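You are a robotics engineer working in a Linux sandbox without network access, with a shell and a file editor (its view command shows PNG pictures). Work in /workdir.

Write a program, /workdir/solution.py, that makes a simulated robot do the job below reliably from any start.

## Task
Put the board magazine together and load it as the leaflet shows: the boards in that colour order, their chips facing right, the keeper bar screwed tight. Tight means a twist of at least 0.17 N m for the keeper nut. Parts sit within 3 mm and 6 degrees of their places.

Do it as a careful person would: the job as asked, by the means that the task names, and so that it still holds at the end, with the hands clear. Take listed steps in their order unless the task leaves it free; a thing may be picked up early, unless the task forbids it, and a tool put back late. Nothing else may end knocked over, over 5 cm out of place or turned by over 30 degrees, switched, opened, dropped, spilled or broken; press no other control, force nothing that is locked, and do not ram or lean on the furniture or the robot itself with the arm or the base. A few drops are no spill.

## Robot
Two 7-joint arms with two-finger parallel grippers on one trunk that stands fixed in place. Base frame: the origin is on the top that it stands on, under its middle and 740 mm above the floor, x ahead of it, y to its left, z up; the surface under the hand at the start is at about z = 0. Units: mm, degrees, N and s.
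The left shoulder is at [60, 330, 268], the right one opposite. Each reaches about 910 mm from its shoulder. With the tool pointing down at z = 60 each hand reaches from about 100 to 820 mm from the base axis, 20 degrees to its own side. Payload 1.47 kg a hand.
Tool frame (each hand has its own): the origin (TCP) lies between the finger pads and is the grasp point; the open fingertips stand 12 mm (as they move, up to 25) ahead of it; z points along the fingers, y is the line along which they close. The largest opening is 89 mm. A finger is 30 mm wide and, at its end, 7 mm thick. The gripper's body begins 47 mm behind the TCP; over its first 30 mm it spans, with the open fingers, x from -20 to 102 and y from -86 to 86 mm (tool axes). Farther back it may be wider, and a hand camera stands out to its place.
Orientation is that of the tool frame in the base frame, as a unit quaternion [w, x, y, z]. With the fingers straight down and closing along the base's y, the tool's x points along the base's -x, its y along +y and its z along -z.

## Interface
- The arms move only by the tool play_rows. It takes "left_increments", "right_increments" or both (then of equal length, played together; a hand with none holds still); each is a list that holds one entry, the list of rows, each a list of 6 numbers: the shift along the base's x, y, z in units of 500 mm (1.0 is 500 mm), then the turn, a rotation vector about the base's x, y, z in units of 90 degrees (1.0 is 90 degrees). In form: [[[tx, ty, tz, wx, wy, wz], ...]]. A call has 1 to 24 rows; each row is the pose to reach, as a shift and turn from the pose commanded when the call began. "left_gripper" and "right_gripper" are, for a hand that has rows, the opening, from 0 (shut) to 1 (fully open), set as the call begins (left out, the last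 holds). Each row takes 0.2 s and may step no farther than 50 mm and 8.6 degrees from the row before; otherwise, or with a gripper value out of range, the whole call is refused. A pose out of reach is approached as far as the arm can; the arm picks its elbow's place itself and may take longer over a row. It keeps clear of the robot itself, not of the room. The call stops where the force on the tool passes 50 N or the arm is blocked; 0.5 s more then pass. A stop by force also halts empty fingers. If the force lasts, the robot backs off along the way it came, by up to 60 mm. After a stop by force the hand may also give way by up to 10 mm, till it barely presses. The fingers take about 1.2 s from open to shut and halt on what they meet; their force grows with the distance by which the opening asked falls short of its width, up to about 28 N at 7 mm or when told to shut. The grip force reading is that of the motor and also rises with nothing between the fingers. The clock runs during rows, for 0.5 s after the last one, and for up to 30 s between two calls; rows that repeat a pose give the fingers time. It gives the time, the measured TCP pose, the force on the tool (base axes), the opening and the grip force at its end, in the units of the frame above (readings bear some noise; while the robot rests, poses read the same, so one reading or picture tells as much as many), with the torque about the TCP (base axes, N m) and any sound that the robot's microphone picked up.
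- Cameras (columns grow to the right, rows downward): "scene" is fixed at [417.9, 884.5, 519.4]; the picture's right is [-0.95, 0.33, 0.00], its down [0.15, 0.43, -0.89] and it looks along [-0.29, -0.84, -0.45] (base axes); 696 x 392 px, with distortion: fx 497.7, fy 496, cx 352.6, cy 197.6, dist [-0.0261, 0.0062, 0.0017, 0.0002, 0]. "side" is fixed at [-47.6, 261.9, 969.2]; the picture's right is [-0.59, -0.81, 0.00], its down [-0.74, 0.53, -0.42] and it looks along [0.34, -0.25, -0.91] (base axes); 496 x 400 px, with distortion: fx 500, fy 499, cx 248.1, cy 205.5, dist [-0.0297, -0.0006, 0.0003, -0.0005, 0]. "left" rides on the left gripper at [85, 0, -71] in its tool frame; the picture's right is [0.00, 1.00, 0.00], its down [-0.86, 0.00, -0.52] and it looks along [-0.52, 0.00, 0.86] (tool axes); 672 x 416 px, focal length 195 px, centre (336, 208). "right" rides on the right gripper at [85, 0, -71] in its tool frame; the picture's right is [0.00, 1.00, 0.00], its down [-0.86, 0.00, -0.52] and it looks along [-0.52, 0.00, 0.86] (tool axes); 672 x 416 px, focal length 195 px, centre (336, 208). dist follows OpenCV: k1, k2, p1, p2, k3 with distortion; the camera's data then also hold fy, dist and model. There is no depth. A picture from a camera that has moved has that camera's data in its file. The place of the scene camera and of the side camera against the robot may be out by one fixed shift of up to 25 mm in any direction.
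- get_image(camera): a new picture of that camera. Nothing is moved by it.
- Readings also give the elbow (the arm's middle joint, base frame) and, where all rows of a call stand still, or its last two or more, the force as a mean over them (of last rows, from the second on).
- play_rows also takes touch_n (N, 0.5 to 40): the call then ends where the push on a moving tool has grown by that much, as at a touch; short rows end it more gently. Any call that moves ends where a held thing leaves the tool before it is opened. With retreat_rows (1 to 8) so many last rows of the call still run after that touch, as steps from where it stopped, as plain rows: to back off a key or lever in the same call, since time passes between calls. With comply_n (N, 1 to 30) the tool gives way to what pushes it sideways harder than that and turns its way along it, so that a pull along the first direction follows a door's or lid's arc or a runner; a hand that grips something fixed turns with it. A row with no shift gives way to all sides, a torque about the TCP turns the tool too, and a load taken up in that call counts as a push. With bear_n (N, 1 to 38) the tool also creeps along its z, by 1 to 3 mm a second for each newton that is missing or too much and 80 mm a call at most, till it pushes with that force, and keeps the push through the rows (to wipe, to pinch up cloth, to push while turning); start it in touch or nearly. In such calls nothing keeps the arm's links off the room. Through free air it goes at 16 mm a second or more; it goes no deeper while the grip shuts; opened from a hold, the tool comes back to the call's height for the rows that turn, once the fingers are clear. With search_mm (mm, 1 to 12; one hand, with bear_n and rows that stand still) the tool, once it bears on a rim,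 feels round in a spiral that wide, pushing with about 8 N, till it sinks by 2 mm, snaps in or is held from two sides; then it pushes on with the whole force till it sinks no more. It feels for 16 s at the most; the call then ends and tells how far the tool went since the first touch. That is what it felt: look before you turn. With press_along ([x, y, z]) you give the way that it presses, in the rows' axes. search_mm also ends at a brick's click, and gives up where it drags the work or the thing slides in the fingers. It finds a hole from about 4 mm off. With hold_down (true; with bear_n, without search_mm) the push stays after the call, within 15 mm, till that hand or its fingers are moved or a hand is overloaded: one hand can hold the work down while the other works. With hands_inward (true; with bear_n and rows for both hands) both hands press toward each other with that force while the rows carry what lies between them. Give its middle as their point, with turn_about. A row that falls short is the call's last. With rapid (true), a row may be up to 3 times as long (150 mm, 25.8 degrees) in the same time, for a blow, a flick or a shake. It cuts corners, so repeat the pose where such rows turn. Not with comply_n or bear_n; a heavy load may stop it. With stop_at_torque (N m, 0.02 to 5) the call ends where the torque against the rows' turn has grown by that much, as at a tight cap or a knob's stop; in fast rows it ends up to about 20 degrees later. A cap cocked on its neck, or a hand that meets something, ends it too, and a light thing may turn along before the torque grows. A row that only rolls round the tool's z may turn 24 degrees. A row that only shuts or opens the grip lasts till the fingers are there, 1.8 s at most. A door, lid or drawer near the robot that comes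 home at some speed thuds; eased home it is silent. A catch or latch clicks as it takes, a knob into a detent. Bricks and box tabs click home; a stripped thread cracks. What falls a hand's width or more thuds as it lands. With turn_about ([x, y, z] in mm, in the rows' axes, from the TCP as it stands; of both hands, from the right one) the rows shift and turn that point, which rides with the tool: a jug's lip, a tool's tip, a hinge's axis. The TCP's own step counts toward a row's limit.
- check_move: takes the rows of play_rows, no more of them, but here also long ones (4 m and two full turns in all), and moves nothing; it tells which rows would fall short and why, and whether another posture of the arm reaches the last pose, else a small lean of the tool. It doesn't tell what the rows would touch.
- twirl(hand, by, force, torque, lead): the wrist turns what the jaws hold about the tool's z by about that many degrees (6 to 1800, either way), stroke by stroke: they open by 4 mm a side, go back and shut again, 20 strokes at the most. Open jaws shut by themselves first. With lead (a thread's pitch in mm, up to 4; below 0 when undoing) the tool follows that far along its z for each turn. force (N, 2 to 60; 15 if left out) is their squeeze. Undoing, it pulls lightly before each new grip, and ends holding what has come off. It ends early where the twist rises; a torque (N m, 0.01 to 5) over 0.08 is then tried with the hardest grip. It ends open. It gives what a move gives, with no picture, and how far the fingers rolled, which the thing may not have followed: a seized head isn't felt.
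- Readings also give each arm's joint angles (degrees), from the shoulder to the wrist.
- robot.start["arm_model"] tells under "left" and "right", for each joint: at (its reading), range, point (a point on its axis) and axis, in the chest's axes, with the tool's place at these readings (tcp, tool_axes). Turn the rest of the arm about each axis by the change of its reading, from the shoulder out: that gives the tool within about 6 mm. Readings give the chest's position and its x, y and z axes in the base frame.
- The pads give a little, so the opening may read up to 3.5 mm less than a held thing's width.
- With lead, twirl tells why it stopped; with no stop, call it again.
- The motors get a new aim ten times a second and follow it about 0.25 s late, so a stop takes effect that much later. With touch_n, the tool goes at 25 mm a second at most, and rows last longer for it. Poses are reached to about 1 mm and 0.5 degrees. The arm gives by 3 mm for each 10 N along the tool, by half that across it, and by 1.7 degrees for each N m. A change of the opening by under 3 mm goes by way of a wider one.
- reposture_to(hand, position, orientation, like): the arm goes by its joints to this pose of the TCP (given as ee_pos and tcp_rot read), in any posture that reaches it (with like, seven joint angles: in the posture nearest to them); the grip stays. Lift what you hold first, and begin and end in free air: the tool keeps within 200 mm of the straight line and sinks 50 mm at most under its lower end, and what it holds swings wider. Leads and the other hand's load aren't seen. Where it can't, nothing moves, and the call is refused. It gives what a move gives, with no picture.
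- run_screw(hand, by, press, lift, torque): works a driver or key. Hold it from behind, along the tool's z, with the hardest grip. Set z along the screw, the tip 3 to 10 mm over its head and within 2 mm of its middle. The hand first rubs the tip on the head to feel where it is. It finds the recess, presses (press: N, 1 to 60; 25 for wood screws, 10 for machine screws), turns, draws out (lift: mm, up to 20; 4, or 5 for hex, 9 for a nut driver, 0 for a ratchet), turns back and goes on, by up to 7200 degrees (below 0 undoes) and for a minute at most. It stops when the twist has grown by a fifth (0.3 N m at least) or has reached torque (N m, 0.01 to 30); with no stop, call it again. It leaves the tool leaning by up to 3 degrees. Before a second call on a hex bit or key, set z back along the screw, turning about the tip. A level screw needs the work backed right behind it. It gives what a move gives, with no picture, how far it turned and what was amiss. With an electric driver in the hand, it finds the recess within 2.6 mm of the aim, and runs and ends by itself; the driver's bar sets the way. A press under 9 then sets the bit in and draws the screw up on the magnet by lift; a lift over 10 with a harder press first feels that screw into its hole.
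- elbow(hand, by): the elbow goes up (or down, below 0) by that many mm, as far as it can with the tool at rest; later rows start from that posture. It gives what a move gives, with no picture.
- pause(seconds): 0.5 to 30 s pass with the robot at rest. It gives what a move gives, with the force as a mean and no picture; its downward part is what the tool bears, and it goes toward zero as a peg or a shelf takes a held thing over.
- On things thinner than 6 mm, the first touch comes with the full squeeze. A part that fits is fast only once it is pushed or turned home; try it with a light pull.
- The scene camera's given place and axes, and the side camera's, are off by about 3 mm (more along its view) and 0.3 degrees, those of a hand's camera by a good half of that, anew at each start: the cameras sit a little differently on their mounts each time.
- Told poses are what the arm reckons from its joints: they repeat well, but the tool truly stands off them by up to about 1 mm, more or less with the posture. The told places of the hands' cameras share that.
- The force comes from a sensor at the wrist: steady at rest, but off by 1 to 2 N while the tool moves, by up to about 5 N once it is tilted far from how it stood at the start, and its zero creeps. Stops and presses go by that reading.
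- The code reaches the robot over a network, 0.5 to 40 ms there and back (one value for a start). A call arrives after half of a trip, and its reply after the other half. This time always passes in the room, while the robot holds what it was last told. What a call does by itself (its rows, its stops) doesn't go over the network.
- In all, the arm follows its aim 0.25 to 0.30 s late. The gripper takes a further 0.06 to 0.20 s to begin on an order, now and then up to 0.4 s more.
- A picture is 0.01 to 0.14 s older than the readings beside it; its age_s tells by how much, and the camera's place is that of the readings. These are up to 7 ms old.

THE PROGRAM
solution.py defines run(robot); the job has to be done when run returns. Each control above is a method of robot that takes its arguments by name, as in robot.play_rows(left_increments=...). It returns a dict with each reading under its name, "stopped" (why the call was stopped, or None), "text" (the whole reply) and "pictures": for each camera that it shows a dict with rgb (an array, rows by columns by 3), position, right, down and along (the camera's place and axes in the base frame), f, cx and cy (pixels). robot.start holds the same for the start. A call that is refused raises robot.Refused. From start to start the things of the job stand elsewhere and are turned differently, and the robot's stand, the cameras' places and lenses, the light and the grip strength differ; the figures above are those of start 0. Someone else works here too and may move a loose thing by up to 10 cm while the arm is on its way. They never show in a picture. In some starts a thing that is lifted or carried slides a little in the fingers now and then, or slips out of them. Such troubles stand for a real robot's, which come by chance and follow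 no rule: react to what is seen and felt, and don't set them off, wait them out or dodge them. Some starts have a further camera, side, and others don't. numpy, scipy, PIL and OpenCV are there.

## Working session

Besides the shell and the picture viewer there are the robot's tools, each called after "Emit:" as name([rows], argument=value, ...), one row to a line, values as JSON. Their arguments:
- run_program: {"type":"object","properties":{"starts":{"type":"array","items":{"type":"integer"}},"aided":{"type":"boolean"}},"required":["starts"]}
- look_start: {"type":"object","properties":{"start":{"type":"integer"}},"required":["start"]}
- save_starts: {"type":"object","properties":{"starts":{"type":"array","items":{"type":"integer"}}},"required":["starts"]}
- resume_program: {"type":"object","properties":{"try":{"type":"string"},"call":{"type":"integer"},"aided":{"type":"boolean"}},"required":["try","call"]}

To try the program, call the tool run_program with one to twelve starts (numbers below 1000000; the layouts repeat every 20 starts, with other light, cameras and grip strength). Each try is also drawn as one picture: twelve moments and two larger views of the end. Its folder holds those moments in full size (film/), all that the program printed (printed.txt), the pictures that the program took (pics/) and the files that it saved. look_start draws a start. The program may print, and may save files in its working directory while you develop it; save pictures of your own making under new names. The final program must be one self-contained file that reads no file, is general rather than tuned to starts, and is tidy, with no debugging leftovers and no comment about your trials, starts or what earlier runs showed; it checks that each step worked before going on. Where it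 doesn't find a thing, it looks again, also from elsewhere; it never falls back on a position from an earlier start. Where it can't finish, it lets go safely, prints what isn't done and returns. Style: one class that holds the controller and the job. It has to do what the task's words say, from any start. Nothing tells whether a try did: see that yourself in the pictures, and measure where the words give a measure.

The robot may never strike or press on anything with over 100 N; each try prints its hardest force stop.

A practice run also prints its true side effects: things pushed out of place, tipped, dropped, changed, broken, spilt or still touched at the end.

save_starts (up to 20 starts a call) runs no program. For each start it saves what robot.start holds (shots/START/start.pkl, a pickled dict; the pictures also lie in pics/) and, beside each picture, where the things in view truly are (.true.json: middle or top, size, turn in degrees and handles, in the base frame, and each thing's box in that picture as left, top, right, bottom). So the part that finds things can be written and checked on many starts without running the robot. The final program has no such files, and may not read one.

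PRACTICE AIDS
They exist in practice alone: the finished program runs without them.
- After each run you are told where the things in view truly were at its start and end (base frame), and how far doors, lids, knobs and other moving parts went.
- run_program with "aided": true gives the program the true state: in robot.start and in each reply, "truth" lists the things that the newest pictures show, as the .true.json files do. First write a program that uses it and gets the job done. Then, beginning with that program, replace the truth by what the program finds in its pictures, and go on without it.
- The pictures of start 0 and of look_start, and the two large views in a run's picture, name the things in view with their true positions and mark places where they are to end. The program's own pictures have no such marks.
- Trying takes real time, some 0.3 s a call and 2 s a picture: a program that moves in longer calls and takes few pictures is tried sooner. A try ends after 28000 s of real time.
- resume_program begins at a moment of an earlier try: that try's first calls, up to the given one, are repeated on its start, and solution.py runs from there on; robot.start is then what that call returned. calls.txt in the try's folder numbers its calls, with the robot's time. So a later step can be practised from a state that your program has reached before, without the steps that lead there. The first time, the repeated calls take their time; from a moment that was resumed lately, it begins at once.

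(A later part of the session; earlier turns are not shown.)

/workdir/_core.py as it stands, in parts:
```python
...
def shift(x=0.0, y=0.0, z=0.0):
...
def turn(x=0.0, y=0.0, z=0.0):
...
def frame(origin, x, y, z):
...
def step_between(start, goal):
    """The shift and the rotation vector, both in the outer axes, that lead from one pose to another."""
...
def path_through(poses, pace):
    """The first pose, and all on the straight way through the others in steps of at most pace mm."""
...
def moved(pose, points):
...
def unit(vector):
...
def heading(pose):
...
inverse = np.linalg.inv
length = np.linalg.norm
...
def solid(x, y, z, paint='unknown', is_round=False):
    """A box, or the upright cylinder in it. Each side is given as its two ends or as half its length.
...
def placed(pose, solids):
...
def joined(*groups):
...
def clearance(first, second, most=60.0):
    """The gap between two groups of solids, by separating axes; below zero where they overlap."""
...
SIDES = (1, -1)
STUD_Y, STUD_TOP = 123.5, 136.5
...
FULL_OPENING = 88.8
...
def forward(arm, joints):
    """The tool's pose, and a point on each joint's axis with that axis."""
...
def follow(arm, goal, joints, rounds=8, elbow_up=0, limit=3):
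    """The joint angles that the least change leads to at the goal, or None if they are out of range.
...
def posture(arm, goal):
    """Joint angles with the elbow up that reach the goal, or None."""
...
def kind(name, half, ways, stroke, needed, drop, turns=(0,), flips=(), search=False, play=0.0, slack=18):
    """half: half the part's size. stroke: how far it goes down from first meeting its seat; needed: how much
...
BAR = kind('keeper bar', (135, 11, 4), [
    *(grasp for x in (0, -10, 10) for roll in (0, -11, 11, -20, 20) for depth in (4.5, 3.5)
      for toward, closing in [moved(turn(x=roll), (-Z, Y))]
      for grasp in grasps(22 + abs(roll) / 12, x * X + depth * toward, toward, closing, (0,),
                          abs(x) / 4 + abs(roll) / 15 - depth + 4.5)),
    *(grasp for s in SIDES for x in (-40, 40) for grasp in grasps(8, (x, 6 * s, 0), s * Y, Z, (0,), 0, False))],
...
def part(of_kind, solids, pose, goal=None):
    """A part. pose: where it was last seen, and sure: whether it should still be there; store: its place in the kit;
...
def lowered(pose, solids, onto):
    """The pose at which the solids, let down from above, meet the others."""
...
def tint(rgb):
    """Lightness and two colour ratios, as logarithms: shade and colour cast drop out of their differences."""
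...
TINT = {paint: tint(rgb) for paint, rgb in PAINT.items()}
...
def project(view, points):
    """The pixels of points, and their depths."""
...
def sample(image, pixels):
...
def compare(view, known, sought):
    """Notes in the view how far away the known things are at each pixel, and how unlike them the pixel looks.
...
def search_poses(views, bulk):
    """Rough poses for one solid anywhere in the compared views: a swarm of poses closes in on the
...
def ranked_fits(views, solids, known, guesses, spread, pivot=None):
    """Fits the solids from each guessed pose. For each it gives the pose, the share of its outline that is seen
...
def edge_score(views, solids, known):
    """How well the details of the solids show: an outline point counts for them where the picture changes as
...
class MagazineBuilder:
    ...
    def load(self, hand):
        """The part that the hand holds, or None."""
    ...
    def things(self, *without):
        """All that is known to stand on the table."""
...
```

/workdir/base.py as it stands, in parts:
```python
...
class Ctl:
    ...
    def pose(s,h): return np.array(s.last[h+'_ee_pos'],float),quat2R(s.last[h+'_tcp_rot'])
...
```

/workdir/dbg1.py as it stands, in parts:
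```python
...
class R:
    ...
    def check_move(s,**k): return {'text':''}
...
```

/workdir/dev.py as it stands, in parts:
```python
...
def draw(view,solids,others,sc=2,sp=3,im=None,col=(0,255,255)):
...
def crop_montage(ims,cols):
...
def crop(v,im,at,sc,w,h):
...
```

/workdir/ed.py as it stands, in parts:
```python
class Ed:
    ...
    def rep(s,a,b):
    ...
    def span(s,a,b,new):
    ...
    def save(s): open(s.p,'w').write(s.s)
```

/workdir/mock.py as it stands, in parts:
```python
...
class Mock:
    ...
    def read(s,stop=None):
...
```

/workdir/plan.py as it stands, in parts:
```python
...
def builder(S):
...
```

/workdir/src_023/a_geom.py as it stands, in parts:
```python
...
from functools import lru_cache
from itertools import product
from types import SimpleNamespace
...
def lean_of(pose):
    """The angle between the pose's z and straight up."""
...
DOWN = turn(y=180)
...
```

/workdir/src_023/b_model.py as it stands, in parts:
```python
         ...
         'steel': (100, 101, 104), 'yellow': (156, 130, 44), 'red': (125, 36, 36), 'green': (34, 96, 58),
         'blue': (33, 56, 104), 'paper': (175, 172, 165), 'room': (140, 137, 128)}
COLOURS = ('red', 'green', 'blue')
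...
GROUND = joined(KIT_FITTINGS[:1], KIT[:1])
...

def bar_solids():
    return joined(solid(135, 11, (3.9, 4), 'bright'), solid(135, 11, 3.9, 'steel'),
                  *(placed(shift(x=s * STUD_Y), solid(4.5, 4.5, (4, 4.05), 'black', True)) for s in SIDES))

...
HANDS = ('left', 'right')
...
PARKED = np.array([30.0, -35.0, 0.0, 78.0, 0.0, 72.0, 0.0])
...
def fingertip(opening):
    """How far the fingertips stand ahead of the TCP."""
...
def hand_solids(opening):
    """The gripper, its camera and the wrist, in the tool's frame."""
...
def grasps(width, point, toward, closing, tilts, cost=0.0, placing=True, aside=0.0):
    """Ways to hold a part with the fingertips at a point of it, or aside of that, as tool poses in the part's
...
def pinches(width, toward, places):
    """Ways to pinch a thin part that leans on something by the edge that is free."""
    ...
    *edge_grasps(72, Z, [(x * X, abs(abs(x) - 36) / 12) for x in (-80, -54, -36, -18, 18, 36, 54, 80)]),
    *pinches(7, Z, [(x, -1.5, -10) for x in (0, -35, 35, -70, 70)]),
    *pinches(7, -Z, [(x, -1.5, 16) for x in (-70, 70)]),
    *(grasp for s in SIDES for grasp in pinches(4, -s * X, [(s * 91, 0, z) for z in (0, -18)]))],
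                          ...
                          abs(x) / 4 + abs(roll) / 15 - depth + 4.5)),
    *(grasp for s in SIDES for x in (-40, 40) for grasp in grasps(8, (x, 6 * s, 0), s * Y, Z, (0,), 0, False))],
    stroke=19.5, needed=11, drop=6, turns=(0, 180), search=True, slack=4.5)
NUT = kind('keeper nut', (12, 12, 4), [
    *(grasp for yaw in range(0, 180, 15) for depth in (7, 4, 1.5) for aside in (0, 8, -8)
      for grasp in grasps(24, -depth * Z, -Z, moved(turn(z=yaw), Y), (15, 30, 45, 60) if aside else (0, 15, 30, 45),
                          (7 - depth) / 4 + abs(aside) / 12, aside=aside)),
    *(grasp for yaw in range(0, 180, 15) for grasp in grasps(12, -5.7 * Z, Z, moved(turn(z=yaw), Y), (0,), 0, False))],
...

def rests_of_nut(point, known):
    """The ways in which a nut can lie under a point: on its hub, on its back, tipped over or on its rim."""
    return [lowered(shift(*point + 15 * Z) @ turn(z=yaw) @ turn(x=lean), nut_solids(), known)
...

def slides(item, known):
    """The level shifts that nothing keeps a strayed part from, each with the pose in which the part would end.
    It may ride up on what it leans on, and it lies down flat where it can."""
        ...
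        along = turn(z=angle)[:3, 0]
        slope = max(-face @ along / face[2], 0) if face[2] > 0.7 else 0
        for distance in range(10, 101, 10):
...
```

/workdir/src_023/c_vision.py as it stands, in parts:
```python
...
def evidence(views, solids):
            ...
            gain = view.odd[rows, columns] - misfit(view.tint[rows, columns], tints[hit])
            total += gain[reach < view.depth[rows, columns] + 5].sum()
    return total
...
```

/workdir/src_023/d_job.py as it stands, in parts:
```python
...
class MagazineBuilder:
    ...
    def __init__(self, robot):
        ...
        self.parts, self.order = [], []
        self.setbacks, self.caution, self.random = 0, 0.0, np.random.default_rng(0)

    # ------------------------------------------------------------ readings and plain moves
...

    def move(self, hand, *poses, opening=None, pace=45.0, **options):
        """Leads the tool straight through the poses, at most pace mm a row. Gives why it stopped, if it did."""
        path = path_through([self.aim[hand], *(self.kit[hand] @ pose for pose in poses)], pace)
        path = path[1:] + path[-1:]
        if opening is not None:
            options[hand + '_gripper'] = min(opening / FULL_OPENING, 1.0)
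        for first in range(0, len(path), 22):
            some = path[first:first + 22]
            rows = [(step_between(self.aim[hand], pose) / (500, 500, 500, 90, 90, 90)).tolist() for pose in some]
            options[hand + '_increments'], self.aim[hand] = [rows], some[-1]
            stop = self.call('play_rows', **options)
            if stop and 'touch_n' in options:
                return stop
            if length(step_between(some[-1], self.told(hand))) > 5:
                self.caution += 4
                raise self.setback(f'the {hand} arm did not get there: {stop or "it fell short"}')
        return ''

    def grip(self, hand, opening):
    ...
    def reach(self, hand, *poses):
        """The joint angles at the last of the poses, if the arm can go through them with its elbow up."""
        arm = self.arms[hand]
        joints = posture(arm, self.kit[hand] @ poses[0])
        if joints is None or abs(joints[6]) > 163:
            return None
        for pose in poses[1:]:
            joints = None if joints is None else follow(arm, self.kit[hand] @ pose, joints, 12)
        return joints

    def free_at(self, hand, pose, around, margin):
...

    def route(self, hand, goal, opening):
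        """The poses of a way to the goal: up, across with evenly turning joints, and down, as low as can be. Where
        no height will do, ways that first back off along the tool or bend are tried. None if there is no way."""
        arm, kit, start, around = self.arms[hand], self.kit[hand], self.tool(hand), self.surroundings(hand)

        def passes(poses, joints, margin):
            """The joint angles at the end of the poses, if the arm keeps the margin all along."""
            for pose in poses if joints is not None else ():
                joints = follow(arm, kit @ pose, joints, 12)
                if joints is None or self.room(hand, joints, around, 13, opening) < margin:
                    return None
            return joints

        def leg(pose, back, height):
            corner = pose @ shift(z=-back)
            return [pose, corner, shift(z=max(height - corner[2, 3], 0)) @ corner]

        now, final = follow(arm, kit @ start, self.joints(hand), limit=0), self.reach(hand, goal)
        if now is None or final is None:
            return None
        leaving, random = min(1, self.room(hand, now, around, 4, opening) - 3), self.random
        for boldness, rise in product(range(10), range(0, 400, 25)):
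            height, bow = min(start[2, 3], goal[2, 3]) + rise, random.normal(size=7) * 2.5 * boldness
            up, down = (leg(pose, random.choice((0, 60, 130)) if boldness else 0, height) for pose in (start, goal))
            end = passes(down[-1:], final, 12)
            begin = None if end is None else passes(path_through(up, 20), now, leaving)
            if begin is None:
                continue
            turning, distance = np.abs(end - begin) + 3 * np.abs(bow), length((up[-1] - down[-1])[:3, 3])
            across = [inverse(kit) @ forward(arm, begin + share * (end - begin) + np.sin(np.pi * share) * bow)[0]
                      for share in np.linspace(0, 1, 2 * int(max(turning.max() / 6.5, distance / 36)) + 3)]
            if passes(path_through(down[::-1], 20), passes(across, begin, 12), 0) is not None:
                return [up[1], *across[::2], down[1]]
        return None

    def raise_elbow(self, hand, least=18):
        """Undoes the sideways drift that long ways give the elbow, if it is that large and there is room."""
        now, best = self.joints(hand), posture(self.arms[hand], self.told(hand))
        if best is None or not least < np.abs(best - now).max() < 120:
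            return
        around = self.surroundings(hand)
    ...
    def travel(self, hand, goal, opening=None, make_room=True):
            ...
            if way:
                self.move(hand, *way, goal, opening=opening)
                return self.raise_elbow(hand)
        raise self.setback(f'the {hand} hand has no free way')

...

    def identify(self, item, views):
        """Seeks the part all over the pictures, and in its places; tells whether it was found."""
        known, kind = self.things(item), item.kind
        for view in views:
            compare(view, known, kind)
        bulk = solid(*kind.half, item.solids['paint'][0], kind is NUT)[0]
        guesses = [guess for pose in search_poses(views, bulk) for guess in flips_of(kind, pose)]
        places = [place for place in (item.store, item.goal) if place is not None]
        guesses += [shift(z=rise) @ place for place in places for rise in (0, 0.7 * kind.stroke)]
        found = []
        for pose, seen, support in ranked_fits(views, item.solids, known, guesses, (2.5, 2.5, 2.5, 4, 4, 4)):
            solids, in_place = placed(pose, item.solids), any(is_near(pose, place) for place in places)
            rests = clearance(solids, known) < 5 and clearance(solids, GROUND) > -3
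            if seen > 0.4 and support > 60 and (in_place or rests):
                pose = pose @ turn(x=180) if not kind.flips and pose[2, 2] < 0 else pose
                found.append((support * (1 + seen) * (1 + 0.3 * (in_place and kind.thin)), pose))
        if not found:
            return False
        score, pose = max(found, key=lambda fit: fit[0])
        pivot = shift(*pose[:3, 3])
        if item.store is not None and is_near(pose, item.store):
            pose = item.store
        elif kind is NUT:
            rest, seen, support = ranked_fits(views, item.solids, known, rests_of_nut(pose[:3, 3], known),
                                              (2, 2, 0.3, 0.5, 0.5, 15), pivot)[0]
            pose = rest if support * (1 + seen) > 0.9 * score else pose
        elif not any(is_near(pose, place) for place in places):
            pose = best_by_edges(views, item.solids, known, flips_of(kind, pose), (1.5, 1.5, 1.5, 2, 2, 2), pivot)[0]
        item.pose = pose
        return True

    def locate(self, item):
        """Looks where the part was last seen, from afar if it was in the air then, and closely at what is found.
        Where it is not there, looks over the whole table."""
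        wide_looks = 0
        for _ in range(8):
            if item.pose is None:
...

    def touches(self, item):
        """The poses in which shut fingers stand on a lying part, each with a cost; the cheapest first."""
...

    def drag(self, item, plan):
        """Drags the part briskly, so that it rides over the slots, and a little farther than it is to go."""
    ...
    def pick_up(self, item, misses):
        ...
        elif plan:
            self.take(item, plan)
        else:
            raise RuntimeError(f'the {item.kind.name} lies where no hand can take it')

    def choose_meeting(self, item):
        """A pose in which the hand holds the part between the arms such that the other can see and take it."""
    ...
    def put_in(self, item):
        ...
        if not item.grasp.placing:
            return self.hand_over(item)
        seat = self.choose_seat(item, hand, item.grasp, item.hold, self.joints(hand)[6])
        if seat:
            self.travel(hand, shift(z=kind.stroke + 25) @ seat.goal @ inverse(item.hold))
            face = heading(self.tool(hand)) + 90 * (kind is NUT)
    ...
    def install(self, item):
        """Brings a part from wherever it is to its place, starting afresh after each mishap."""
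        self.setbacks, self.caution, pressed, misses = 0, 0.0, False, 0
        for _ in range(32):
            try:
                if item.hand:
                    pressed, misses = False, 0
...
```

```bash
cd /workdir; export OMP_NUM_THREADS=1 OPENBLAS_NUM_THREADS=1; cat > t_b3.py <<'E'
from t_d3 import *
print({p:TINT[p].round(2) for p in ('grey','beige','foam','bright','steel')})
for run,ks,at in (('023_start144',(143,144,145,146),(11,2,137)),('023_start152',(150,151,152,153),(68,5,21)),('023_start154',(128,129,130,131,133),(107,16,22)),('017_start104',(119,120,121),(68,4,21))):
    for k in ks:
        v=load(run,k); P=np.array([(at[0],at[1]+y,at[2]) for y in range(-60,61,5)],float); px=project(v,P)[0]
        B=project(v,np.array([(90,y,8) for y in range(-60,61,5)],float))[0]
        print(run,k,np.median(sample(v.rgb,px),0).round(),np.median(sample(v.tint,px),0).round(2),'beige',np.median(sample(v.tint,B),0).round(2))
E
python3 t_b3.py
```

```text
{'grey': array([ 2.14, -0.01, -0.03], dtype=float32), 'beige': array([2.1 , 0.06, 0.15], dtype=float32), 'foam': array([2.15, 0.19, 0.1 ], dtype=float32), 'bright': array([ 2.27,  0.  , -0.02], dtype=float32), 'steel': array([ 2.04, -0.01, -0.03], dtype=float32)}
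023_start144 143 [189. 194. 197.] [ 2.25 -0.02 -0.04] beige [2.11 0.04 0.14]
023_start144 144 [193. 194. 199.] [ 2.25 -0.01 -0.02] beige [2.09 0.04 0.14]
023_start144 145 [108. 106. 106.] [ 2.06 -0.   -0.  ] beige [2.08 0.05 0.15]
023_start144 146 [142. 142. 146.] [ 2.15 -0.   -0.02] beige [2.09 0.06 0.15]
023_start152 150 [81. 82. 87.] [ 1.98 -0.02 -0.05] beige [2.16 0.04 0.1 ]
023_start152 151 [85. 88. 88.] [ 1.99 -0.03 -0.02] beige [2.17 0.04 0.14]
023_start152 152 [71. 73. 73.] [ 1.94 -0.02 -0.03] beige [2.13 0.04 0.13]
023_start152 153 [84. 87. 88.] [ 1.99 -0.03 -0.02] beige [2.08 0.04 0.14]
023_start154 128 [121. 116. 118.] [2.09 0.04 0.  ] beige [2.03 0.04 0.09]
023_start154 129 [123. 121. 119.] [2.1  0.03 0.03] beige [2.06 0.04 0.11]
023_start154 130 [109. 104. 104.] [2.05 0.04 0.02] beige [2.02 0.05 0.13]
023_start154 131 [102.  94.  93.] [2.02 0.07 0.04] beige [2.04 0.05 0.13]
023_start154 133 [110. 104. 107.] [ 2.06  0.06 -0.  ] beige [2.06 0.04 0.1 ]
017_start104 119 [132. 136. 138.] [ 2.13 -0.03 -0.02] beige [2.14 0.04 0.13]
017_start104 120 [61. 65. 66.] [ 1.9  -0.05 -0.04] beige [2.07 0.   0.11]
017_start104 121 [56. 57. 59.] [ 1.87 -0.01 -0.03] beige [2.01 0.05 0.12]
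```

```bash
cd /workdir; export OMP_NUM_THREADS=1 OPENBLAS_NUM_THREADS=1; cat > t_b2.py <<'E'
from t_d3 import *
import _core
_core.TINT['matt']=tint((108,106,108))
def grey(): return joined(solid(135,11,4,'matt'),*(placed(shift(x=s*STUD_Y),solid(4.5,4.5,4.05,'black',True)) for s in SIDES))
def rests(pose,known):
    side=unit(np.cross(Z,pose[:3,0]))
    return [lowered(shift(*aside*side+14*Z)@frame(pose[:3,3],pose[:3,0],side,np.cross(pose[:3,0],side))@turn(x=roll),grey(),known) for aside in (-4,0,4) for roll in range(-75,91,15)]
ims=[]
for run,a,z in (('023_start144',143,145),('023_start152',150,152),('023_start154',128,130),('017_start104',119,121),('022_start136',93,95),('023_start154',131,136)):
    V=[load(run,k) for k in range(a,z+1)]; b=builder(int(run.split('start')[1])%20)
    b.leaflet=V[-1].leaflet; b.parts=[part(p.kind,p.solids,p.pose) for p in V[-1].parts]; it=b.parts[12]; it.pose=None; it.store=shift(88,0,20)@turn(z=90); it.goal=shift(z=121)@turn(z=90)
    it.solids=grey(); known=b.things(it)
    for v in V: compare(v,known,BAR)
    G=search_poses(V,it.solids[0]); print(run,a)
    def show(R):
        for p,s,e in R: print('  ',p[:3,3].round(1),'normal',p[:3,2].round(2),round(heading(p)),round(s,2),round(e),round(clearance(placed(p,it.solids),known),1),round(edge_score(V,placed(p,it.solids),known)))
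    R=ranked_fits(V,it.solids,known,G,(2.5,2.5,2.5,4,4,4)); show(R[:3]); t=time.time()
    R=ranked_fits(V,it.solids,known,rests(R[0][0],known),(8,1,1,3,.5,.5)); print('   rests',round(time.time()-t)); show(R[:5])
    if z-a==2 and len(ims)<12:
        for v in V: ims.append(crop(v,draw(v,placed(R[0][0],it.solids),known,3),moved(R[0][0],(110*np.sign(R[0][0][1,0]),0,0)),3,440,260))
cv2.imwrite('v/a.png',crop_montage(ims,3))
E
python3 t_b2.py
```

```text
023_start144 143
   [  9.  -38.3  82.5] normal [-0.92  0.19 -0.34] -93 0.32 148 -36.6 -146
   [-240.4 -407.7   53.8] normal [ 0.84 -0.16 -0.52] 59 0.55 87 -21.8 65
   [-262.8 -422.2   31.5] normal [ 0.56  0.34 -0.76] 135 0.15 -310 -5.8 -65
   rests 7
   [  7.6 -49.   89.7] normal [ 0.99 -0.1   0.12] -93 0.3 62 -35.2 -163
   [  8.8 -47.   90.3] normal [ 0.97 -0.14  0.22] -93 0.28 20 -35.1 -124
   [  7.3 -44.5  94.5] normal [-1.    0.03  0.01] -92 0.33 -157 -34.0 -150
   [  7.5 -44.6  94.7] normal [-1.    0.02  0.02] -92 0.34 -162 -33.7 -155
   [  7.7 -45.3  94.5] normal [-1.    0.02  0.03] -92 0.33 -171 -33.6 -167
023_start152 150
   [65.7  5.1 18.9] normal [-0.83  0.    0.56] -90 0.5 2137 -2.0 5
   [71.3 -2.2 38.7] normal [ 1.   -0.    0.05] 90 0.71 1655 11.1 -127
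   [66.9 14.9 22.8] normal [ 0.84  0.   -0.54] 90 0.53 1731 1.6 -109
   rests 7
   [65.8  4.3 20.3] normal [-0.81  0.    0.59] -90 0.77 2088 -0.2 -7
   [68.3  5.4 18.9] normal [-0.94 -0.    0.34] -90 0.49 2463 -1.3 -288
   [68.3  5.7 20. ] normal [-0.93  0.    0.36] -90 0.51 2429 -0.1 -288
   [66.   4.8 19.6] normal [-0.83  0.    0.55] -90 0.61 2129 -1.1 11
   [69.2  6.4 18.8] normal [-0.97 -0.    0.26] -90 0.49 2177 -0.9 -260
023_start154 128
   [109.   16.9  20.1] normal [-0.89  0.   -0.46] -90 0.84 3223 0.3 201
   [109.1  31.7  21.7] normal [-0.89  0.   -0.45] -90 0.79 2281 0.3 -35
   [108.3 -13.9  13.7] normal [ 0.81  0.05 -0.58] 90 0.67 1308 -17.3 -210
   rests 8
   [108.9  16.8  19.7] normal [ 0.89 -0.    0.46] -90 0.85 3245 -0.2 205
   [109.   16.7  20. ] normal [ 0.89 -0.    0.46] -90 0.85 3223 0.2 184
   [108.9  16.8  20.1] normal [-0.89  0.   -0.45] -90 0.84 3232 0.3 213
   [109.   16.6  19.6] normal [ 0.88 -0.    0.47] -90 0.84 3223 -0.4 70
   [109.   16.7  19.7] normal [ 0.88 -0.    0.47] -90 0.84 3220 -0.2 84
017_start104 119
   [65.9  2.  17.6] normal [-0.63  0.05  0.77] -91 0.63 2438 -7.6 296
   [67.9 -6.2 34. ] normal [0.96 0.   0.29] 90 0.59 1877 8.0 64
   [ 68.6 -17.5  19. ] normal [ 0.99 -0.01 -0.15] 89 0.43 1800 -4.8 -31
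   rests 7
   [64.6 -1.8 22. ] normal [-0.71  0.01  0.71] -90 0.82 2639 -2.3 236
   [66.6  0.5 19.5] normal [-0.87  0.01  0.49] -90 0.82 2523 -2.4 292
   [64.9 -1.7 21.6] normal [-0.75  0.01  0.66] -90 0.78 2561 -1.5 239
   [64.5 -2.3 22.8] normal [-0.69  0.01  0.73] -90 0.75 2564 -2.5 221
   [63.9 -2.6 24.7] normal [-0.54  0.01  0.84] -90 0.78 2493 -3.7 242
022_start136 93
   [86.3 -0.3 23.4] normal [-0.4  -0.    0.92] -90 0.88 3658 -0.8 -37
   [ 88.3 -16.2  16.2] normal [ 0.84  0.   -0.55] 90 0.59 2498 -11.3 -437
   [84.3 20.5 16.7] normal [-0.84 -0.   -0.54] -90 0.68 1799 -11.0 -605
   rests 7
   [86.2 -0.6 22.9] normal [ 0.34 -0.    0.94] -90 0.89 3717 -1.0 11
   [86.2 -0.6 23. ] normal [ 0.34 -0.    0.94] -90 0.89 3708 -0.9 15
   [86.2 -0.6 22.7] normal [ 0.34 -0.    0.94] -90 0.89 3706 -1.1 21
   [86.3 -0.6 23.1] normal [ 0.36 -0.    0.93] -90 0.89 3697 -1.0 33
   [86.2 -0.5 22.9] normal [-0.37 -0.    0.93] -90 0.88 3696 -1.3 -27
023_start154 131
   [105.6   5.2  -1.3] normal [0.95 0.   0.32] 90 0.86 210 -14.2 197
   [109.   18.   20.2] normal [0.88 0.   0.48] 90 0.75 174 -0.3 587
   [109.3  17.2  17.4] normal [0.84 0.01 0.54] 90 0.75 133 -3.2 422
   rests 13
   [107.9  16.4  14. ] normal [0.95 0.   0.31] 90 0.62 745 -6.1 200
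   [108.   16.7  11.9] normal [0.93 0.01 0.37] 90 0.62 694 -10.1 402
   [108.9  15.7  19.6] normal [0.92 0.01 0.38] 90 0.52 420 -4.3 759
   [107.8  22.4   3.7] normal [0.81 0.   0.59] 90 0.77 349 -15.6 385
   [109.8  16.3  12.4] normal [0.84 0.01 0.54] 90 0.53 123 -8.4 293
```

View /workdir/v/a.png

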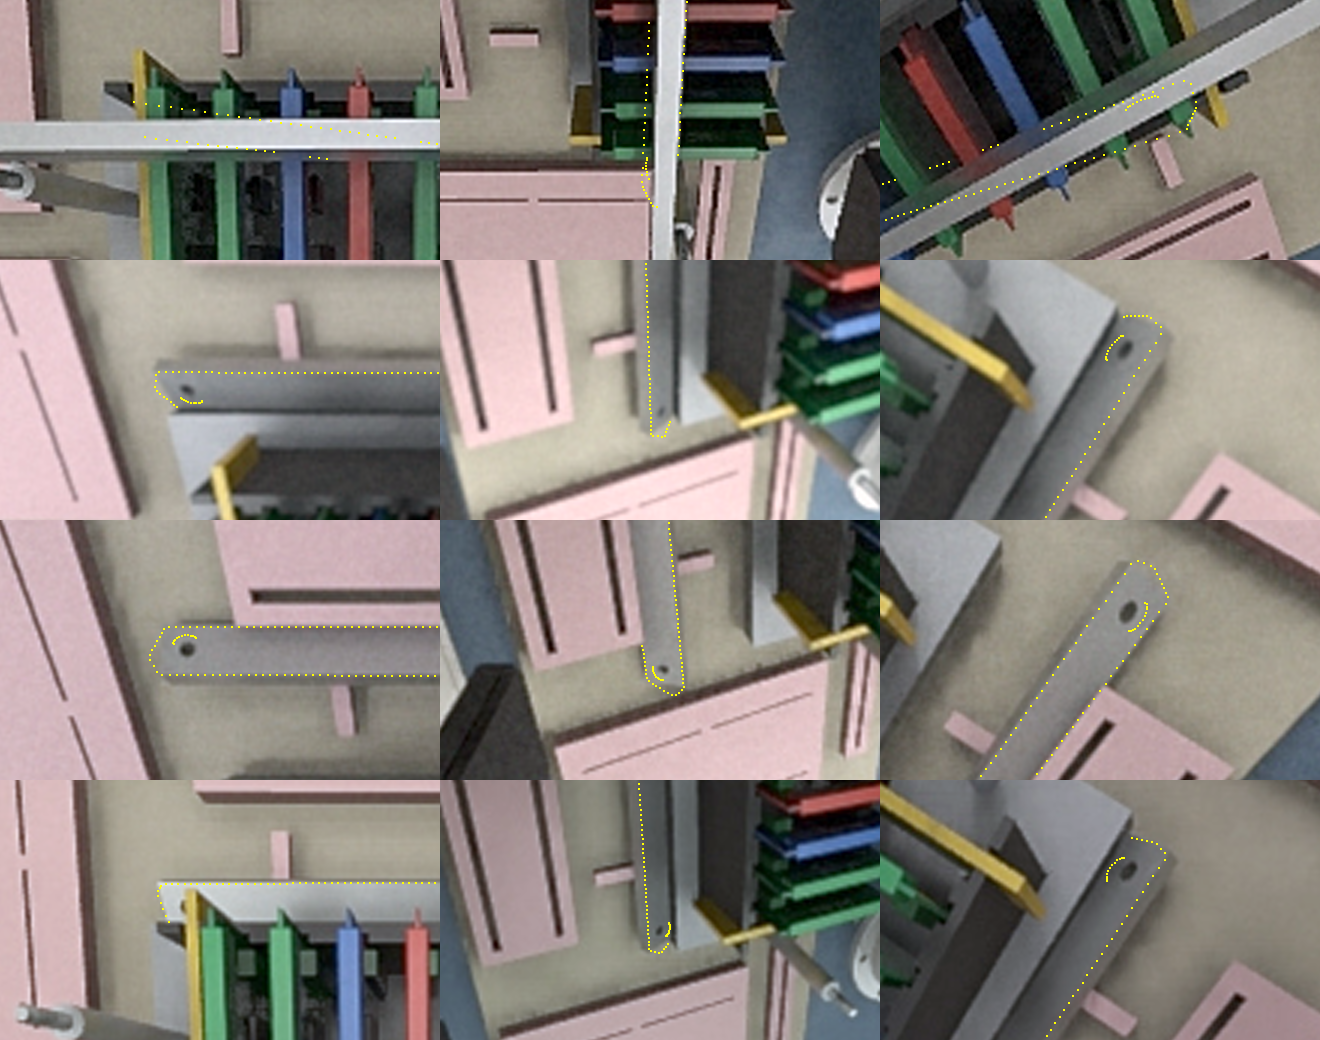

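```bash
cd /workdir; cat ed.py
cat > e1.py <<'E'
from ed import Ed
e=Ed('src/d_job.py')
e.rep("""        self.setbacks, self.caution, self.random = 0, 0.0, np.random.default_rng(0)
""","""        self.setbacks, self.knocks, self.caution, self.barred = 0, 0, 0.0, []
        self.random = np.random.default_rng(0)
""")
e.rep("""    def move(self, hand, *poses, opening=None, pace=45.0, **options):
        \"\"\"Leads the tool straight through the poses, at most pace mm a row. Gives why it stopped, if it did.\"\"\"
        path = path_through([self.aim[hand], *(self.kit[hand] @ pose for pose in poses)], pace)
        path = path[1:] + path[-1:]
        if opening is not None:
            options[hand + '_gripper'] = min(opening / FULL_OPENING, 1.0)
        for first in range(0, len(path), 22):
            some = path[first:first + 22]
            rows = [(step_between(self.aim[hand], pose) / (500, 500, 500, 90, 90, 90)).tolist() for pose in some]
            options[hand + '_increments'], self.aim[hand] = [rows], some[-1]
            stop = self.call('play_rows', **options)
            if stop and 'touch_n' in options:
                return stop
            if length(step_between(some[-1], self.told(hand))) > 5:
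                self.caution += 4
                raise self.setback(f'the {hand} arm did not get there: {stop or "it fell short"}')
        return ''
""","""    def path(self, hand, poses, pace):
        \"\"\"The straight way through the poses in the base frame, in steps of at most pace mm.\"\"\"
        return path_through([self.aim[hand], *(self.kit[hand] @ pose for pose in poses)], pace)[1:]

    def rows(self, hand, path):
        rows = [(step_between(self.aim[hand], pose) / (500, 500, 500, 90, 90, 90)).tolist() for pose in path]
        return {hand + '_increments': [rows]}

    def allows(self, hand, *poses):
        \"\"\"Whether the robot, which keeps clear of itself, finds that the tool can go through the poses.\"\"\"
        path = self.path(hand, poses, 45)
        stride = len(path) // 24 + 1
        try:
            reply = self.robot.check_move(**self.rows(hand, path[(len(path) - 1) % stride::stride]))
        except self.robot.Refused:
            return False
        return 'fall short' not in reply['text']

    def move(self, hand, *poses, opening=None, pace=45.0, **options):
        \"\"\"Leads the tool straight through the poses, at most pace mm a row. Gives why it stopped, if it did.\"\"\"
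        path = self.path(hand, poses, pace)
        path += path[-1:]
        if opening is not None:
            options[hand + '_gripper'] = min(opening / FULL_OPENING, 1.0)
        for first in range(0, len(path), 22):
            some = path[first:first + 22]
            rows, self.aim[hand] = self.rows(hand, some), some[-1]
            stop = self.call('play_rows', **rows, **options)
            if stop and 'touch_n' in options:
                return stop
            if length(step_between(some[-1], self.told(hand))) > 5:
                self.caution = min(self.caution + 4, 8)
                self.knocks += 'force' in stop
                raise self.setback(f'the {hand} arm did not get there: {stop or "it fell short"}')
        return ''
""")
e.rep("""        \"\"\"The joint angles at the last of the poses, if the arm can go through them with its elbow up.\"\"\"
        arm = self.arms[hand]
        joints = posture(arm, self.kit[hand] @ poses[0])
        if joints is None or abs(joints[6]) > 163:
            return None
""","""        \"\"\"The joint angles at the last of the poses, if the arm can go through them with its elbow up.
        A pose to which no way was found counts as out of reach.\"\"\"
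        if any(whose == hand and length(step_between(pose, poses[0])) < 30 for whose, pose in self.barred):
            return None
        arm = self.arms[hand]
        joints = posture(arm, self.kit[hand] @ poses[0])
        if joints is None or abs(joints[6]) > 163:
            return None
""")
e.span("    def route(self, hand, goal, opening):","    def raise_elbow(",'''    def route(self, hand, goal, opening):
        """The poses of a way to the goal: up, across with evenly turning joints, and down, as low as can be. Where
        no height will do, ways that first back off or bend are tried, ever more boldly. None if there is no way."""
        arm, kit, start, around = self.arms[hand], self.kit[hand], self.tool(hand), self.surroundings(hand)
        now, final, random = follow(arm, kit @ start, self.joints(hand), limit=0), posture(arm, kit @ goal), self.random
        if now is None or final is None:
            return None
        leaving = min(1, self.room(hand, now, around, 4, opening) - 3)

        def passes(poses, joints, margin):
            """The joint angles at the end of the poses, if the arm keeps the margin all along."""
            for pose in poses if joints is not None else ():
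                joints = follow(arm, kit @ pose, joints, 12)
                if joints is None or self.room(hand, joints, around, 13, opening) < margin:
                    return None
            return joints

        def leg(pose, height, boldness):
            back = random.choice((0, 60, 130)) if boldness else 0
            corner = shift(*random.normal(size=2) * 5 * boldness) @ pose @ shift(z=-back)
            return [pose, corner, shift(z=max(height - corner[2, 3], 0)) @ corner]

        def way_over(height, boldness):
            up, down, bow = leg(start, height, boldness), leg(goal, height, boldness), random.normal(size=7) * 2.5
            end = passes(down[-1:], final, 12)
            begin = None if end is None else passes(path_through(up, 20), now, leaving)
            if begin is None:
                return None
            turning, distance = np.abs(end - begin) + 3 * boldness * np.abs(bow), length((up[-1] - down[-1])[:3, 3])
            postures = [begin + share * (end - begin) + np.sin(np.pi * share) * boldness * bow
                        for share in np.linspace(0, 1, 2 * int(max(turning.max() / 6.5, distance / 36)) + 3)]
            across = [inverse(kit) @ forward(arm, joints)[0] for joints in postures]
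            free = passes(path_through(down[::-1], 20), passes(across, begin, 12), 0) is not None
            return [up[1], *across[::2], down[1], goal] if free else None

        for boldness in range(12):
            heights = min(start[2, 3], goal[2, 3]) + np.arange(25 * random.integers(boldness + 1), 400, 25)
            way = next(filter(None, (way_over(height, boldness) for height in heights)), None)
            if way and self.allows(hand, *way):
                return way
        return None

''')
e.rep("""                self.move(hand, *way, goal, opening=opening)
                return self.raise_elbow(hand)
""","""                self.move(hand, *way, opening=opening)
                return self.raise_elbow(hand)
        self.barred.append((hand, goal))
""")
e.rep("""        self.setbacks, self.caution, pressed, misses = 0, 0.0, False, 0
        for _ in range(32):
            try:
""","""        self.setbacks, self.knocks, self.caution, self.barred = 0, 0, 0.0, []
        pressed, misses = False, 0
        for _ in range(32):
            if self.knocks > 2:
                raise RuntimeError(f'something unseen is in the way of the {item.kind.name}')
            try:
""")
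e.save()
E
python3 e1.py; grep -h "did not get there" runs/023_*/printed.txt runs/017_*/printed.txt | sed -E 's/[0-9]+/N/g' | sort | uniq -c | cut -c1-260
```

```text
class Ed:
    def __init__(s,p): s.p='/workdir/'+p; s.s=open(s.p).read()
    def rep(s,a,b):
        assert s.s.count(a)==1,(s.s.count(a),a); s.s=s.s.replace(a,b); return s
    def span(s,a,b,new):
        i=s.s.index(a); j=s.s.index(b,i+1); s.s=s.s[:i]+new+s.s[j:]; return s
    def save(s): open(s.p,'w').write(s.s)
      1 stopped, as the right arm did not get there: it fell short. Not done: the keeper bar, the keeper nuts
     30 the left arm did not get there: it fell short; trying again
      6 the right arm did not get there: it fell short
     60 the right arm did not get there: it fell short; trying again
      2 the right arm did not get there: stopped in row N (left hand): the arm was blocked (arm near the other arm); the commanded pose is now the measured one; trying again
      4 the right arm did not get there: stopped in row N (right hand): the force on the tool passed its limit at N N (the readings are from after the stop); the commanded pose is now the measured one; trying again
      1 the right arm did not get there: stopped in row N (right hand): the held thing left the tool; the commanded pose is now the measured one; trying again
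```

```bash
cd /workdir; diff <(cat src_023/d_job.py) src/d_job.py | grep -c '^[<>]'; grep -n "def allows\|def rows\|def path\|barred\|knocks" src/d_job.py; python3 -c "
import ast,glob
ast.parse(''.join(open(f).read() for f in sorted(glob.glob('src/[a-z]_*.py')))); print('parses')"; diff src_023/b_model.py src/b_model.py | head -5; diff src_023/c_vision.py src/c_vision.py | head -5
```

```text
85
17:        self.setbacks, self.knocks, self.caution, self.barred = 0, 0, 0.0, []
69:    def path(self, hand, poses, pace):
73:    def rows(self, hand, path):
77:    def allows(self, hand, *poses):
101:                self.knocks += 'force' in stop
154:        if any(whose == hand and length(step_between(pose, poses[0])) < 30 for whose, pose in self.barred):
238:        self.barred.append((hand, goal))
767:        self.setbacks, self.knocks, self.caution, self.barred = 0, 0, 0.0, []
770:            if self.knocks > 2:
parses
```

```bash
cd /workdir; cat > e2.py <<'E'
from ed import Ed
e=Ed('src/b_model.py')
e.rep("""         'blue': (33, 56, 104), 'paper': (175, 172, 165), 'room': (140, 137, 128)}""",
"""         'blue': (33, 56, 104), 'paper': (175, 172, 165), 'room': (140, 137, 128), 'dull': (129, 127, 130)}""")
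e.rep("""def bar_solids():
    return joined(solid(135, 11, (3.9, 4), 'bright'), solid(135, 11, 3.9, 'steel'),
""","""def bar_solids(lean=0.0):
    \"\"\"Bare steel: its upper face is bright only while it lies level, and its sides mirror what is beside them.\"\"\"
    return joined(solid(135, 11, (3.9, 4), 'dull' if lean > 13 else 'bright'),
                  solid(135, 11, 3.9, 'dull' if lean > 65 else 'steel'),
""")
e.rep("""    *pinches(7, Z, [(x, -1.5, -10) for x in (0, -35, 35, -70, 70)]),
""","""    *(grasp for x in (-66, -44, 44, 66) for y in (-2.3, -3.1)  # by the ribs alone
      for grasp in grasps(58, (x, y, 7), Y, Z, (0,), abs(x) / 12 - 2 * y - 2, False)),
    *pinches(7, Z, [(x, -1.5, -10) for x in (0, -35, 35, -70, 70)]),
""")
e.rep("""    *(grasp for s in SIDES for x in (-40, 40) for grasp in grasps(8, (x, 6 * s, 0), s * Y, Z, (0,), 0, False))],""",
"""    *(grasp for s in SIDES for x in (-40, 40) for depth in (17, 10)
      for grasp in grasps(8, (x, s * (depth - 11), 0), s * Y, Z, (0,), (17 - depth) / 4, False))],""")
e.rep('''def slides(item, known):
''','''def rests_of_bar(pose, known):
    """The ways in which the bar can lie about a pose: level, tilted into a gap or on its edge."""
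    side = unit(np.cross(Z, pose[:3, 0]))
    level = frame(pose[:3, 3] + 14 * Z, pose[:3, 0], side, np.cross(pose[:3, 0], side))
    return [lowered(level @ shift(y=aside) @ turn(x=roll), bar_solids(), known)
            for aside in (-3, 0, 3) for roll in (-45, -30, -18, 0, 18, 30, 45, 90)]


def slides(item, known):
''')
e.rep("if face[2] > 0.7 else 0","if face[2] > 0.6 else 0")
e.save()
e=Ed('src/c_vision.py')
e.rep("""            total += gain[reach < view.depth[rows, columns] + 5].sum()""",
"""            total += gain[(reach < view.depth[rows, columns] + 5) & (solids['paint'][hit] != 'steel')].sum()""")
e.save()
e=Ed('src/d_job.py')
e.span("    def identify(self, item, views):","    def locate(self, item):",'''    def identify(self, item, views):
        """Seeks the part all over the pictures, and in its places; tells whether it was found."""
        known, kind = self.things(item), item.kind
        for view in views:
            compare(view, known, kind)
        sought = bar_solids(90) if kind is BAR else item.solids
        bulk = solid(*kind.half, sought['paint'][0], kind is NUT)[0]
        guesses = [guess for pose in search_poses(views, bulk) for guess in flips_of(kind, pose)]
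        places = [place for place in (item.store, item.goal) if place is not None]
        guesses += [shift(z=rise) @ place for place in places for rise in (0, 0.7 * kind.stroke)]
        found = []
        for pose, seen, support in ranked_fits(views, sought, known, guesses, (2.5, 2.5, 2.5, 4, 4, 4)):
            in_place = any(is_near(pose, place) for place in places)
            if seen > 0.4 and support > 60 and (in_place or can_rest(kind, pose, sought, known)):
                found.append((support * (1 + seen) * (1 + 0.3 * (in_place and kind.thin)), pose))
        if not found:
            return False
        score, pose = max(found, key=lambda fit: fit[0])
        pivot = shift(*pose[:3, 3])
        if kind is BAR:
            pose = max((ranked_fits(views, bar_solids(lean_of(rest)), known, [rest], (6, 1, 0.7, 1, 0.5, 0.5))[0]
                        for rest in rests_of_bar(pose, known) + places), key=lambda fit: fit[2] * (1 + fit[1]))[0]
            pose = max((pose @ turn(z=yaw) for yaw in kind.turns), key=lambda turned: turned[1, 0])
            item.solids = bar_solids(lean_of(pose))
        if item.store is not None and is_near(pose, item.store):
            pose = item.store
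        elif kind is NUT:
            rest, seen, support = ranked_fits(views, item.solids, known, rests_of_nut(pose[:3, 3], known),
                                              (2, 2, 0.3, 0.5, 0.5, 15), pivot)[0]
            pose = rest if support * (1 + seen) > 0.9 * score else pose
        elif kind.thin and not any(is_near(pose, place) for place in places):
            pose = best_by_edges(views, item.solids, known, flips_of(kind, pose), (1.5, 1.5, 1.5, 2, 2, 2), pivot)[0]
        item.pose = pose
        return True

''')
e.span("    def touches(self, item):","    def drag(self, item, plan):",'''    def touches(self, item, around):
        """The hands and poses in which shut fingers can stand on a lying part, with costs; the cheapest first."""
        known, shut, found = self.things(item), hand_solids(0), []
        leans = [(0, 0), *product((20, 40), range(0, 360, 45))]
        for spot, yaw, (lean, toward) in product((0, 0.4, -0.4), range(0, 360, 45), leans):
            above = shift(*moved(item.pose, spot * item.kind.half[0] * X) + 60 * Z) @ turn(z=toward) @ turn(x=lean)
            tool = lowered(above @ turn(z=yaw) @ DOWN @ shift(z=-fingertip(0)), shut, placed(item.pose, item.solids))
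            gap = clearance(placed(tool, shut), known, 8)
            if gap > 1:
                found.append((5 * abs(spot) + lean / 10 + (8 - gap) / 2 + self.variety(), tool))
        options = ((cost, hand, tool) for cost, tool in sorted(found, key=lambda touch: touch[0]) for hand in HANDS
                   if self.tightness(hand, self.reach(hand, shift(z=40) @ tool, tool), around[hand], 1) < 8)
        return list(islice(options, 40))

    def choose_drag(self, item):
        """A hand, the pose of its shut fingers on a lying part, and a way to drag it: to where it can be taken,
        or else as far as can be from where it has lain so far. None if it cannot be dragged."""
        around = {hand: self.surroundings(hand, item, other=PARKED) for hand in HANDS}
        known, touches, best = self.things(item), self.touches(item, around), SimpleNamespace(cost=np.inf)
        everything = joined(known, *(around[hand].robot for hand in HANDS))
        item.haunts.append(item.pose[:3, 3])

        def can_drag(hand, tool, way):
            stops = [shift(*share * way) @ tool for share in (0.4, 0.8, 1.15)]
            return all(clearance(placed(stop, hand_solids(0)), known, 2) > 1 for stop in stops) and self.tightness(
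                hand, self.reach(hand, shift(z=40) @ tool, stops[-1]), around[hand], 1) < 8

        for way, pose in sorted(slides(item, everything), key=lambda slide: length(slide[0]) / 30 + self.variety()):
            touch = next((touch for touch in touches if can_drag(*touch[1:], way)), None)
            if touch is None:
                continue
            plan, novelty = self.choose_grasp(item, pose, HANDS), length(item.haunts - pose[:3, 3], axis=1).min()
            cost = (plan.cost if plan else 500 - 3 * novelty) + touch[0] + length(way) / 30 + 2 * self.variety()
            if cost < best.cost:
                best = SimpleNamespace(cost=cost, hand=touch[1], tool=touch[2], way=way, pose=pose)
            if best.cost < 12 + 2 * self.variety():
                break
        return best if best.cost < np.inf else None

''')
e.rep("""            self.take(item, plan)
        else:
            raise RuntimeError(f'the {item.kind.name} lies where""","""            self.take(item, plan)
        elif self.caution or self.barred:
            self.caution, self.barred = 0.0, []
        else:
            raise RuntimeError(f'the {item.kind.name} lies where""")
e.rep("""            return self.hand_over(item)
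        seat = self.choose_seat(""","""            return self.hand_over(item)
        if kind is BAR:
            item.solids = bar_solids()
        seat = self.choose_seat(""")
e.save()
e=Ed('src/a_geom.py')
e.rep("from itertools import product","from itertools import islice, product")
e.save()
e=Ed('src/b_model.py')
e.rep('''def rests_of_nut(point, known):
''','''def can_rest(of_kind, pose, solids, known):
    """Whether a part can lie so: on something, above the ground, and sunk in only if it stands on edge in a slot."""
    solids = placed(pose, solids)
    deepest = -5 if of_kind.thin and abs(pose[2, 1]) > 0.3 else -np.inf
    return deepest < clearance(solids, known) < 5 and clearance(solids, GROUND) > -3


def rests_of_nut(point, known):
''')
e.save()
E
python3 e2.py; export OMP_NUM_THREADS=1 OPENBLAS_NUM_THREADS=1; cat > t_b2.py <<'E'
from t_d3 import *
ims=[]
for run,a,z,tr in (('023_start144',143,145,(11,2,127)),('023_start152',150,152,(68,5,17)),('023_start154',128,130,(107,16,18)),('017_start104',119,121,0),('022_start136',93,95,'store'),('023_start154',131,136,0),('023_start152',153,158,0),('023_start144',146,151,0)):
    V=[load(run,k) for k in range(a,z+1)]; b=builder(int(run.split('start')[1])%20)
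    b.leaflet=V[-1].leaflet; b.parts=[part(p.kind,p.solids,p.pose) for p in V[-1].parts]; it=b.parts[12]; it.pose=None; it.store=shift(88,0,20)@turn(z=90); it.goal=shift(z=121)@turn(z=90)
    t=time.time(); ok=b.identify(it,V); known=b.things(it)
    print(run,a,tr,ok and (it.pose[:3,3].round(1),it.pose[:3,2].round(2),round(lean_of(it.pose)),it.pose is it.store),round(time.time()-t))
    if ok and z-a==2 and it.pose is not it.store:
        for v in V: ims.append(crop(v,draw(v,placed(it.pose,it.solids),known,3),moved(it.pose,(110,0,0)),3,440,260))
        p=b.choose_grasp(it,steadied(it),HANDS); print('   grasp',p and (p.hand,round(p.cost),p.grasp.width,p.opening,(it.pose@p.grasp.pose)[:3,2].round(2)))
        t=time.time(); p=b.choose_drag(it); print('   drag',p and (p.hand,round(p.cost),p.way.round(),p.tool[:3,3].round(),p.tool[:3,2].round(2),p.pose[:3,3].round()),round(time.time()-t))
cv2.imwrite('v/a.png',crop_montage(ims,3))
E
python3 t_b2.py
```

```text
023_start144 143 (11, 2, 127) (array([ 10.2,  14.1, 129.4]), array([-1.  , -0.01,  0.02]), 89, False) 11
   grasp ('right', 48, 8, 12.5, array([-0.02,  0.02, -1.  ]))
   drag ('left', 5, array([20.,  0.,  0.]), array([ 10.,  14., 165.]), array([ 0.,  0., -1.]), array([ 30.,  14., 120.])) 1
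023_start152 150 (68, 5, 17) (array([69.7,  7.8, 31.1]), array([1.  , 0.01, 0.03]), 88, False) 10
   grasp None
   drag ('left', 7, array([20.,  0.,  0.]), array([70.,  8., 67.]), array([-0.,  0., -1.]), array([90.,  8., 20.])) 1
023_start154 128 (107, 16, 18) (array([107.2,  16.2,  18.7]), array([ 0.71, -0.01,  0.7 ]), 45, False) 10
   grasp None
   drag ('left', 7, array([-17.,  10.,   0.]), array([107.,  16.,  54.]), array([-0.,  0., -1.]), array([90., 26., 20.])) 2
017_start104 119 0 (array([63.5, -0.1, 27.2]), array([0.44, 0.  , 0.9 ]), 26, False) 10
   grasp ('left', 6, 22.916666666666668, 27.416666666666668, array([-0.61, -0.  , -0.8 ]))
   drag ('left', 9, array([ 0., 20.,  0.]), array([69., -6., 58.]), array([-0.24,  0.24, -0.94]), array([64., 20., 29.])) 4
022_start136 93 store (array([88.,  0., 20.]), array([0., 0., 1.]), 0, True) 11
023_start154 131 0 False 8
023_start152 153 0 (array([68.6,  5.4, 17.3]), array([-0.5 , -0.  ,  0.86]), 30, False) 20
023_start144 146 0 (array([ 11.4,   1.5, 129.9]), array([-1.  , -0.  , -0.04]), 92, False) 21
```

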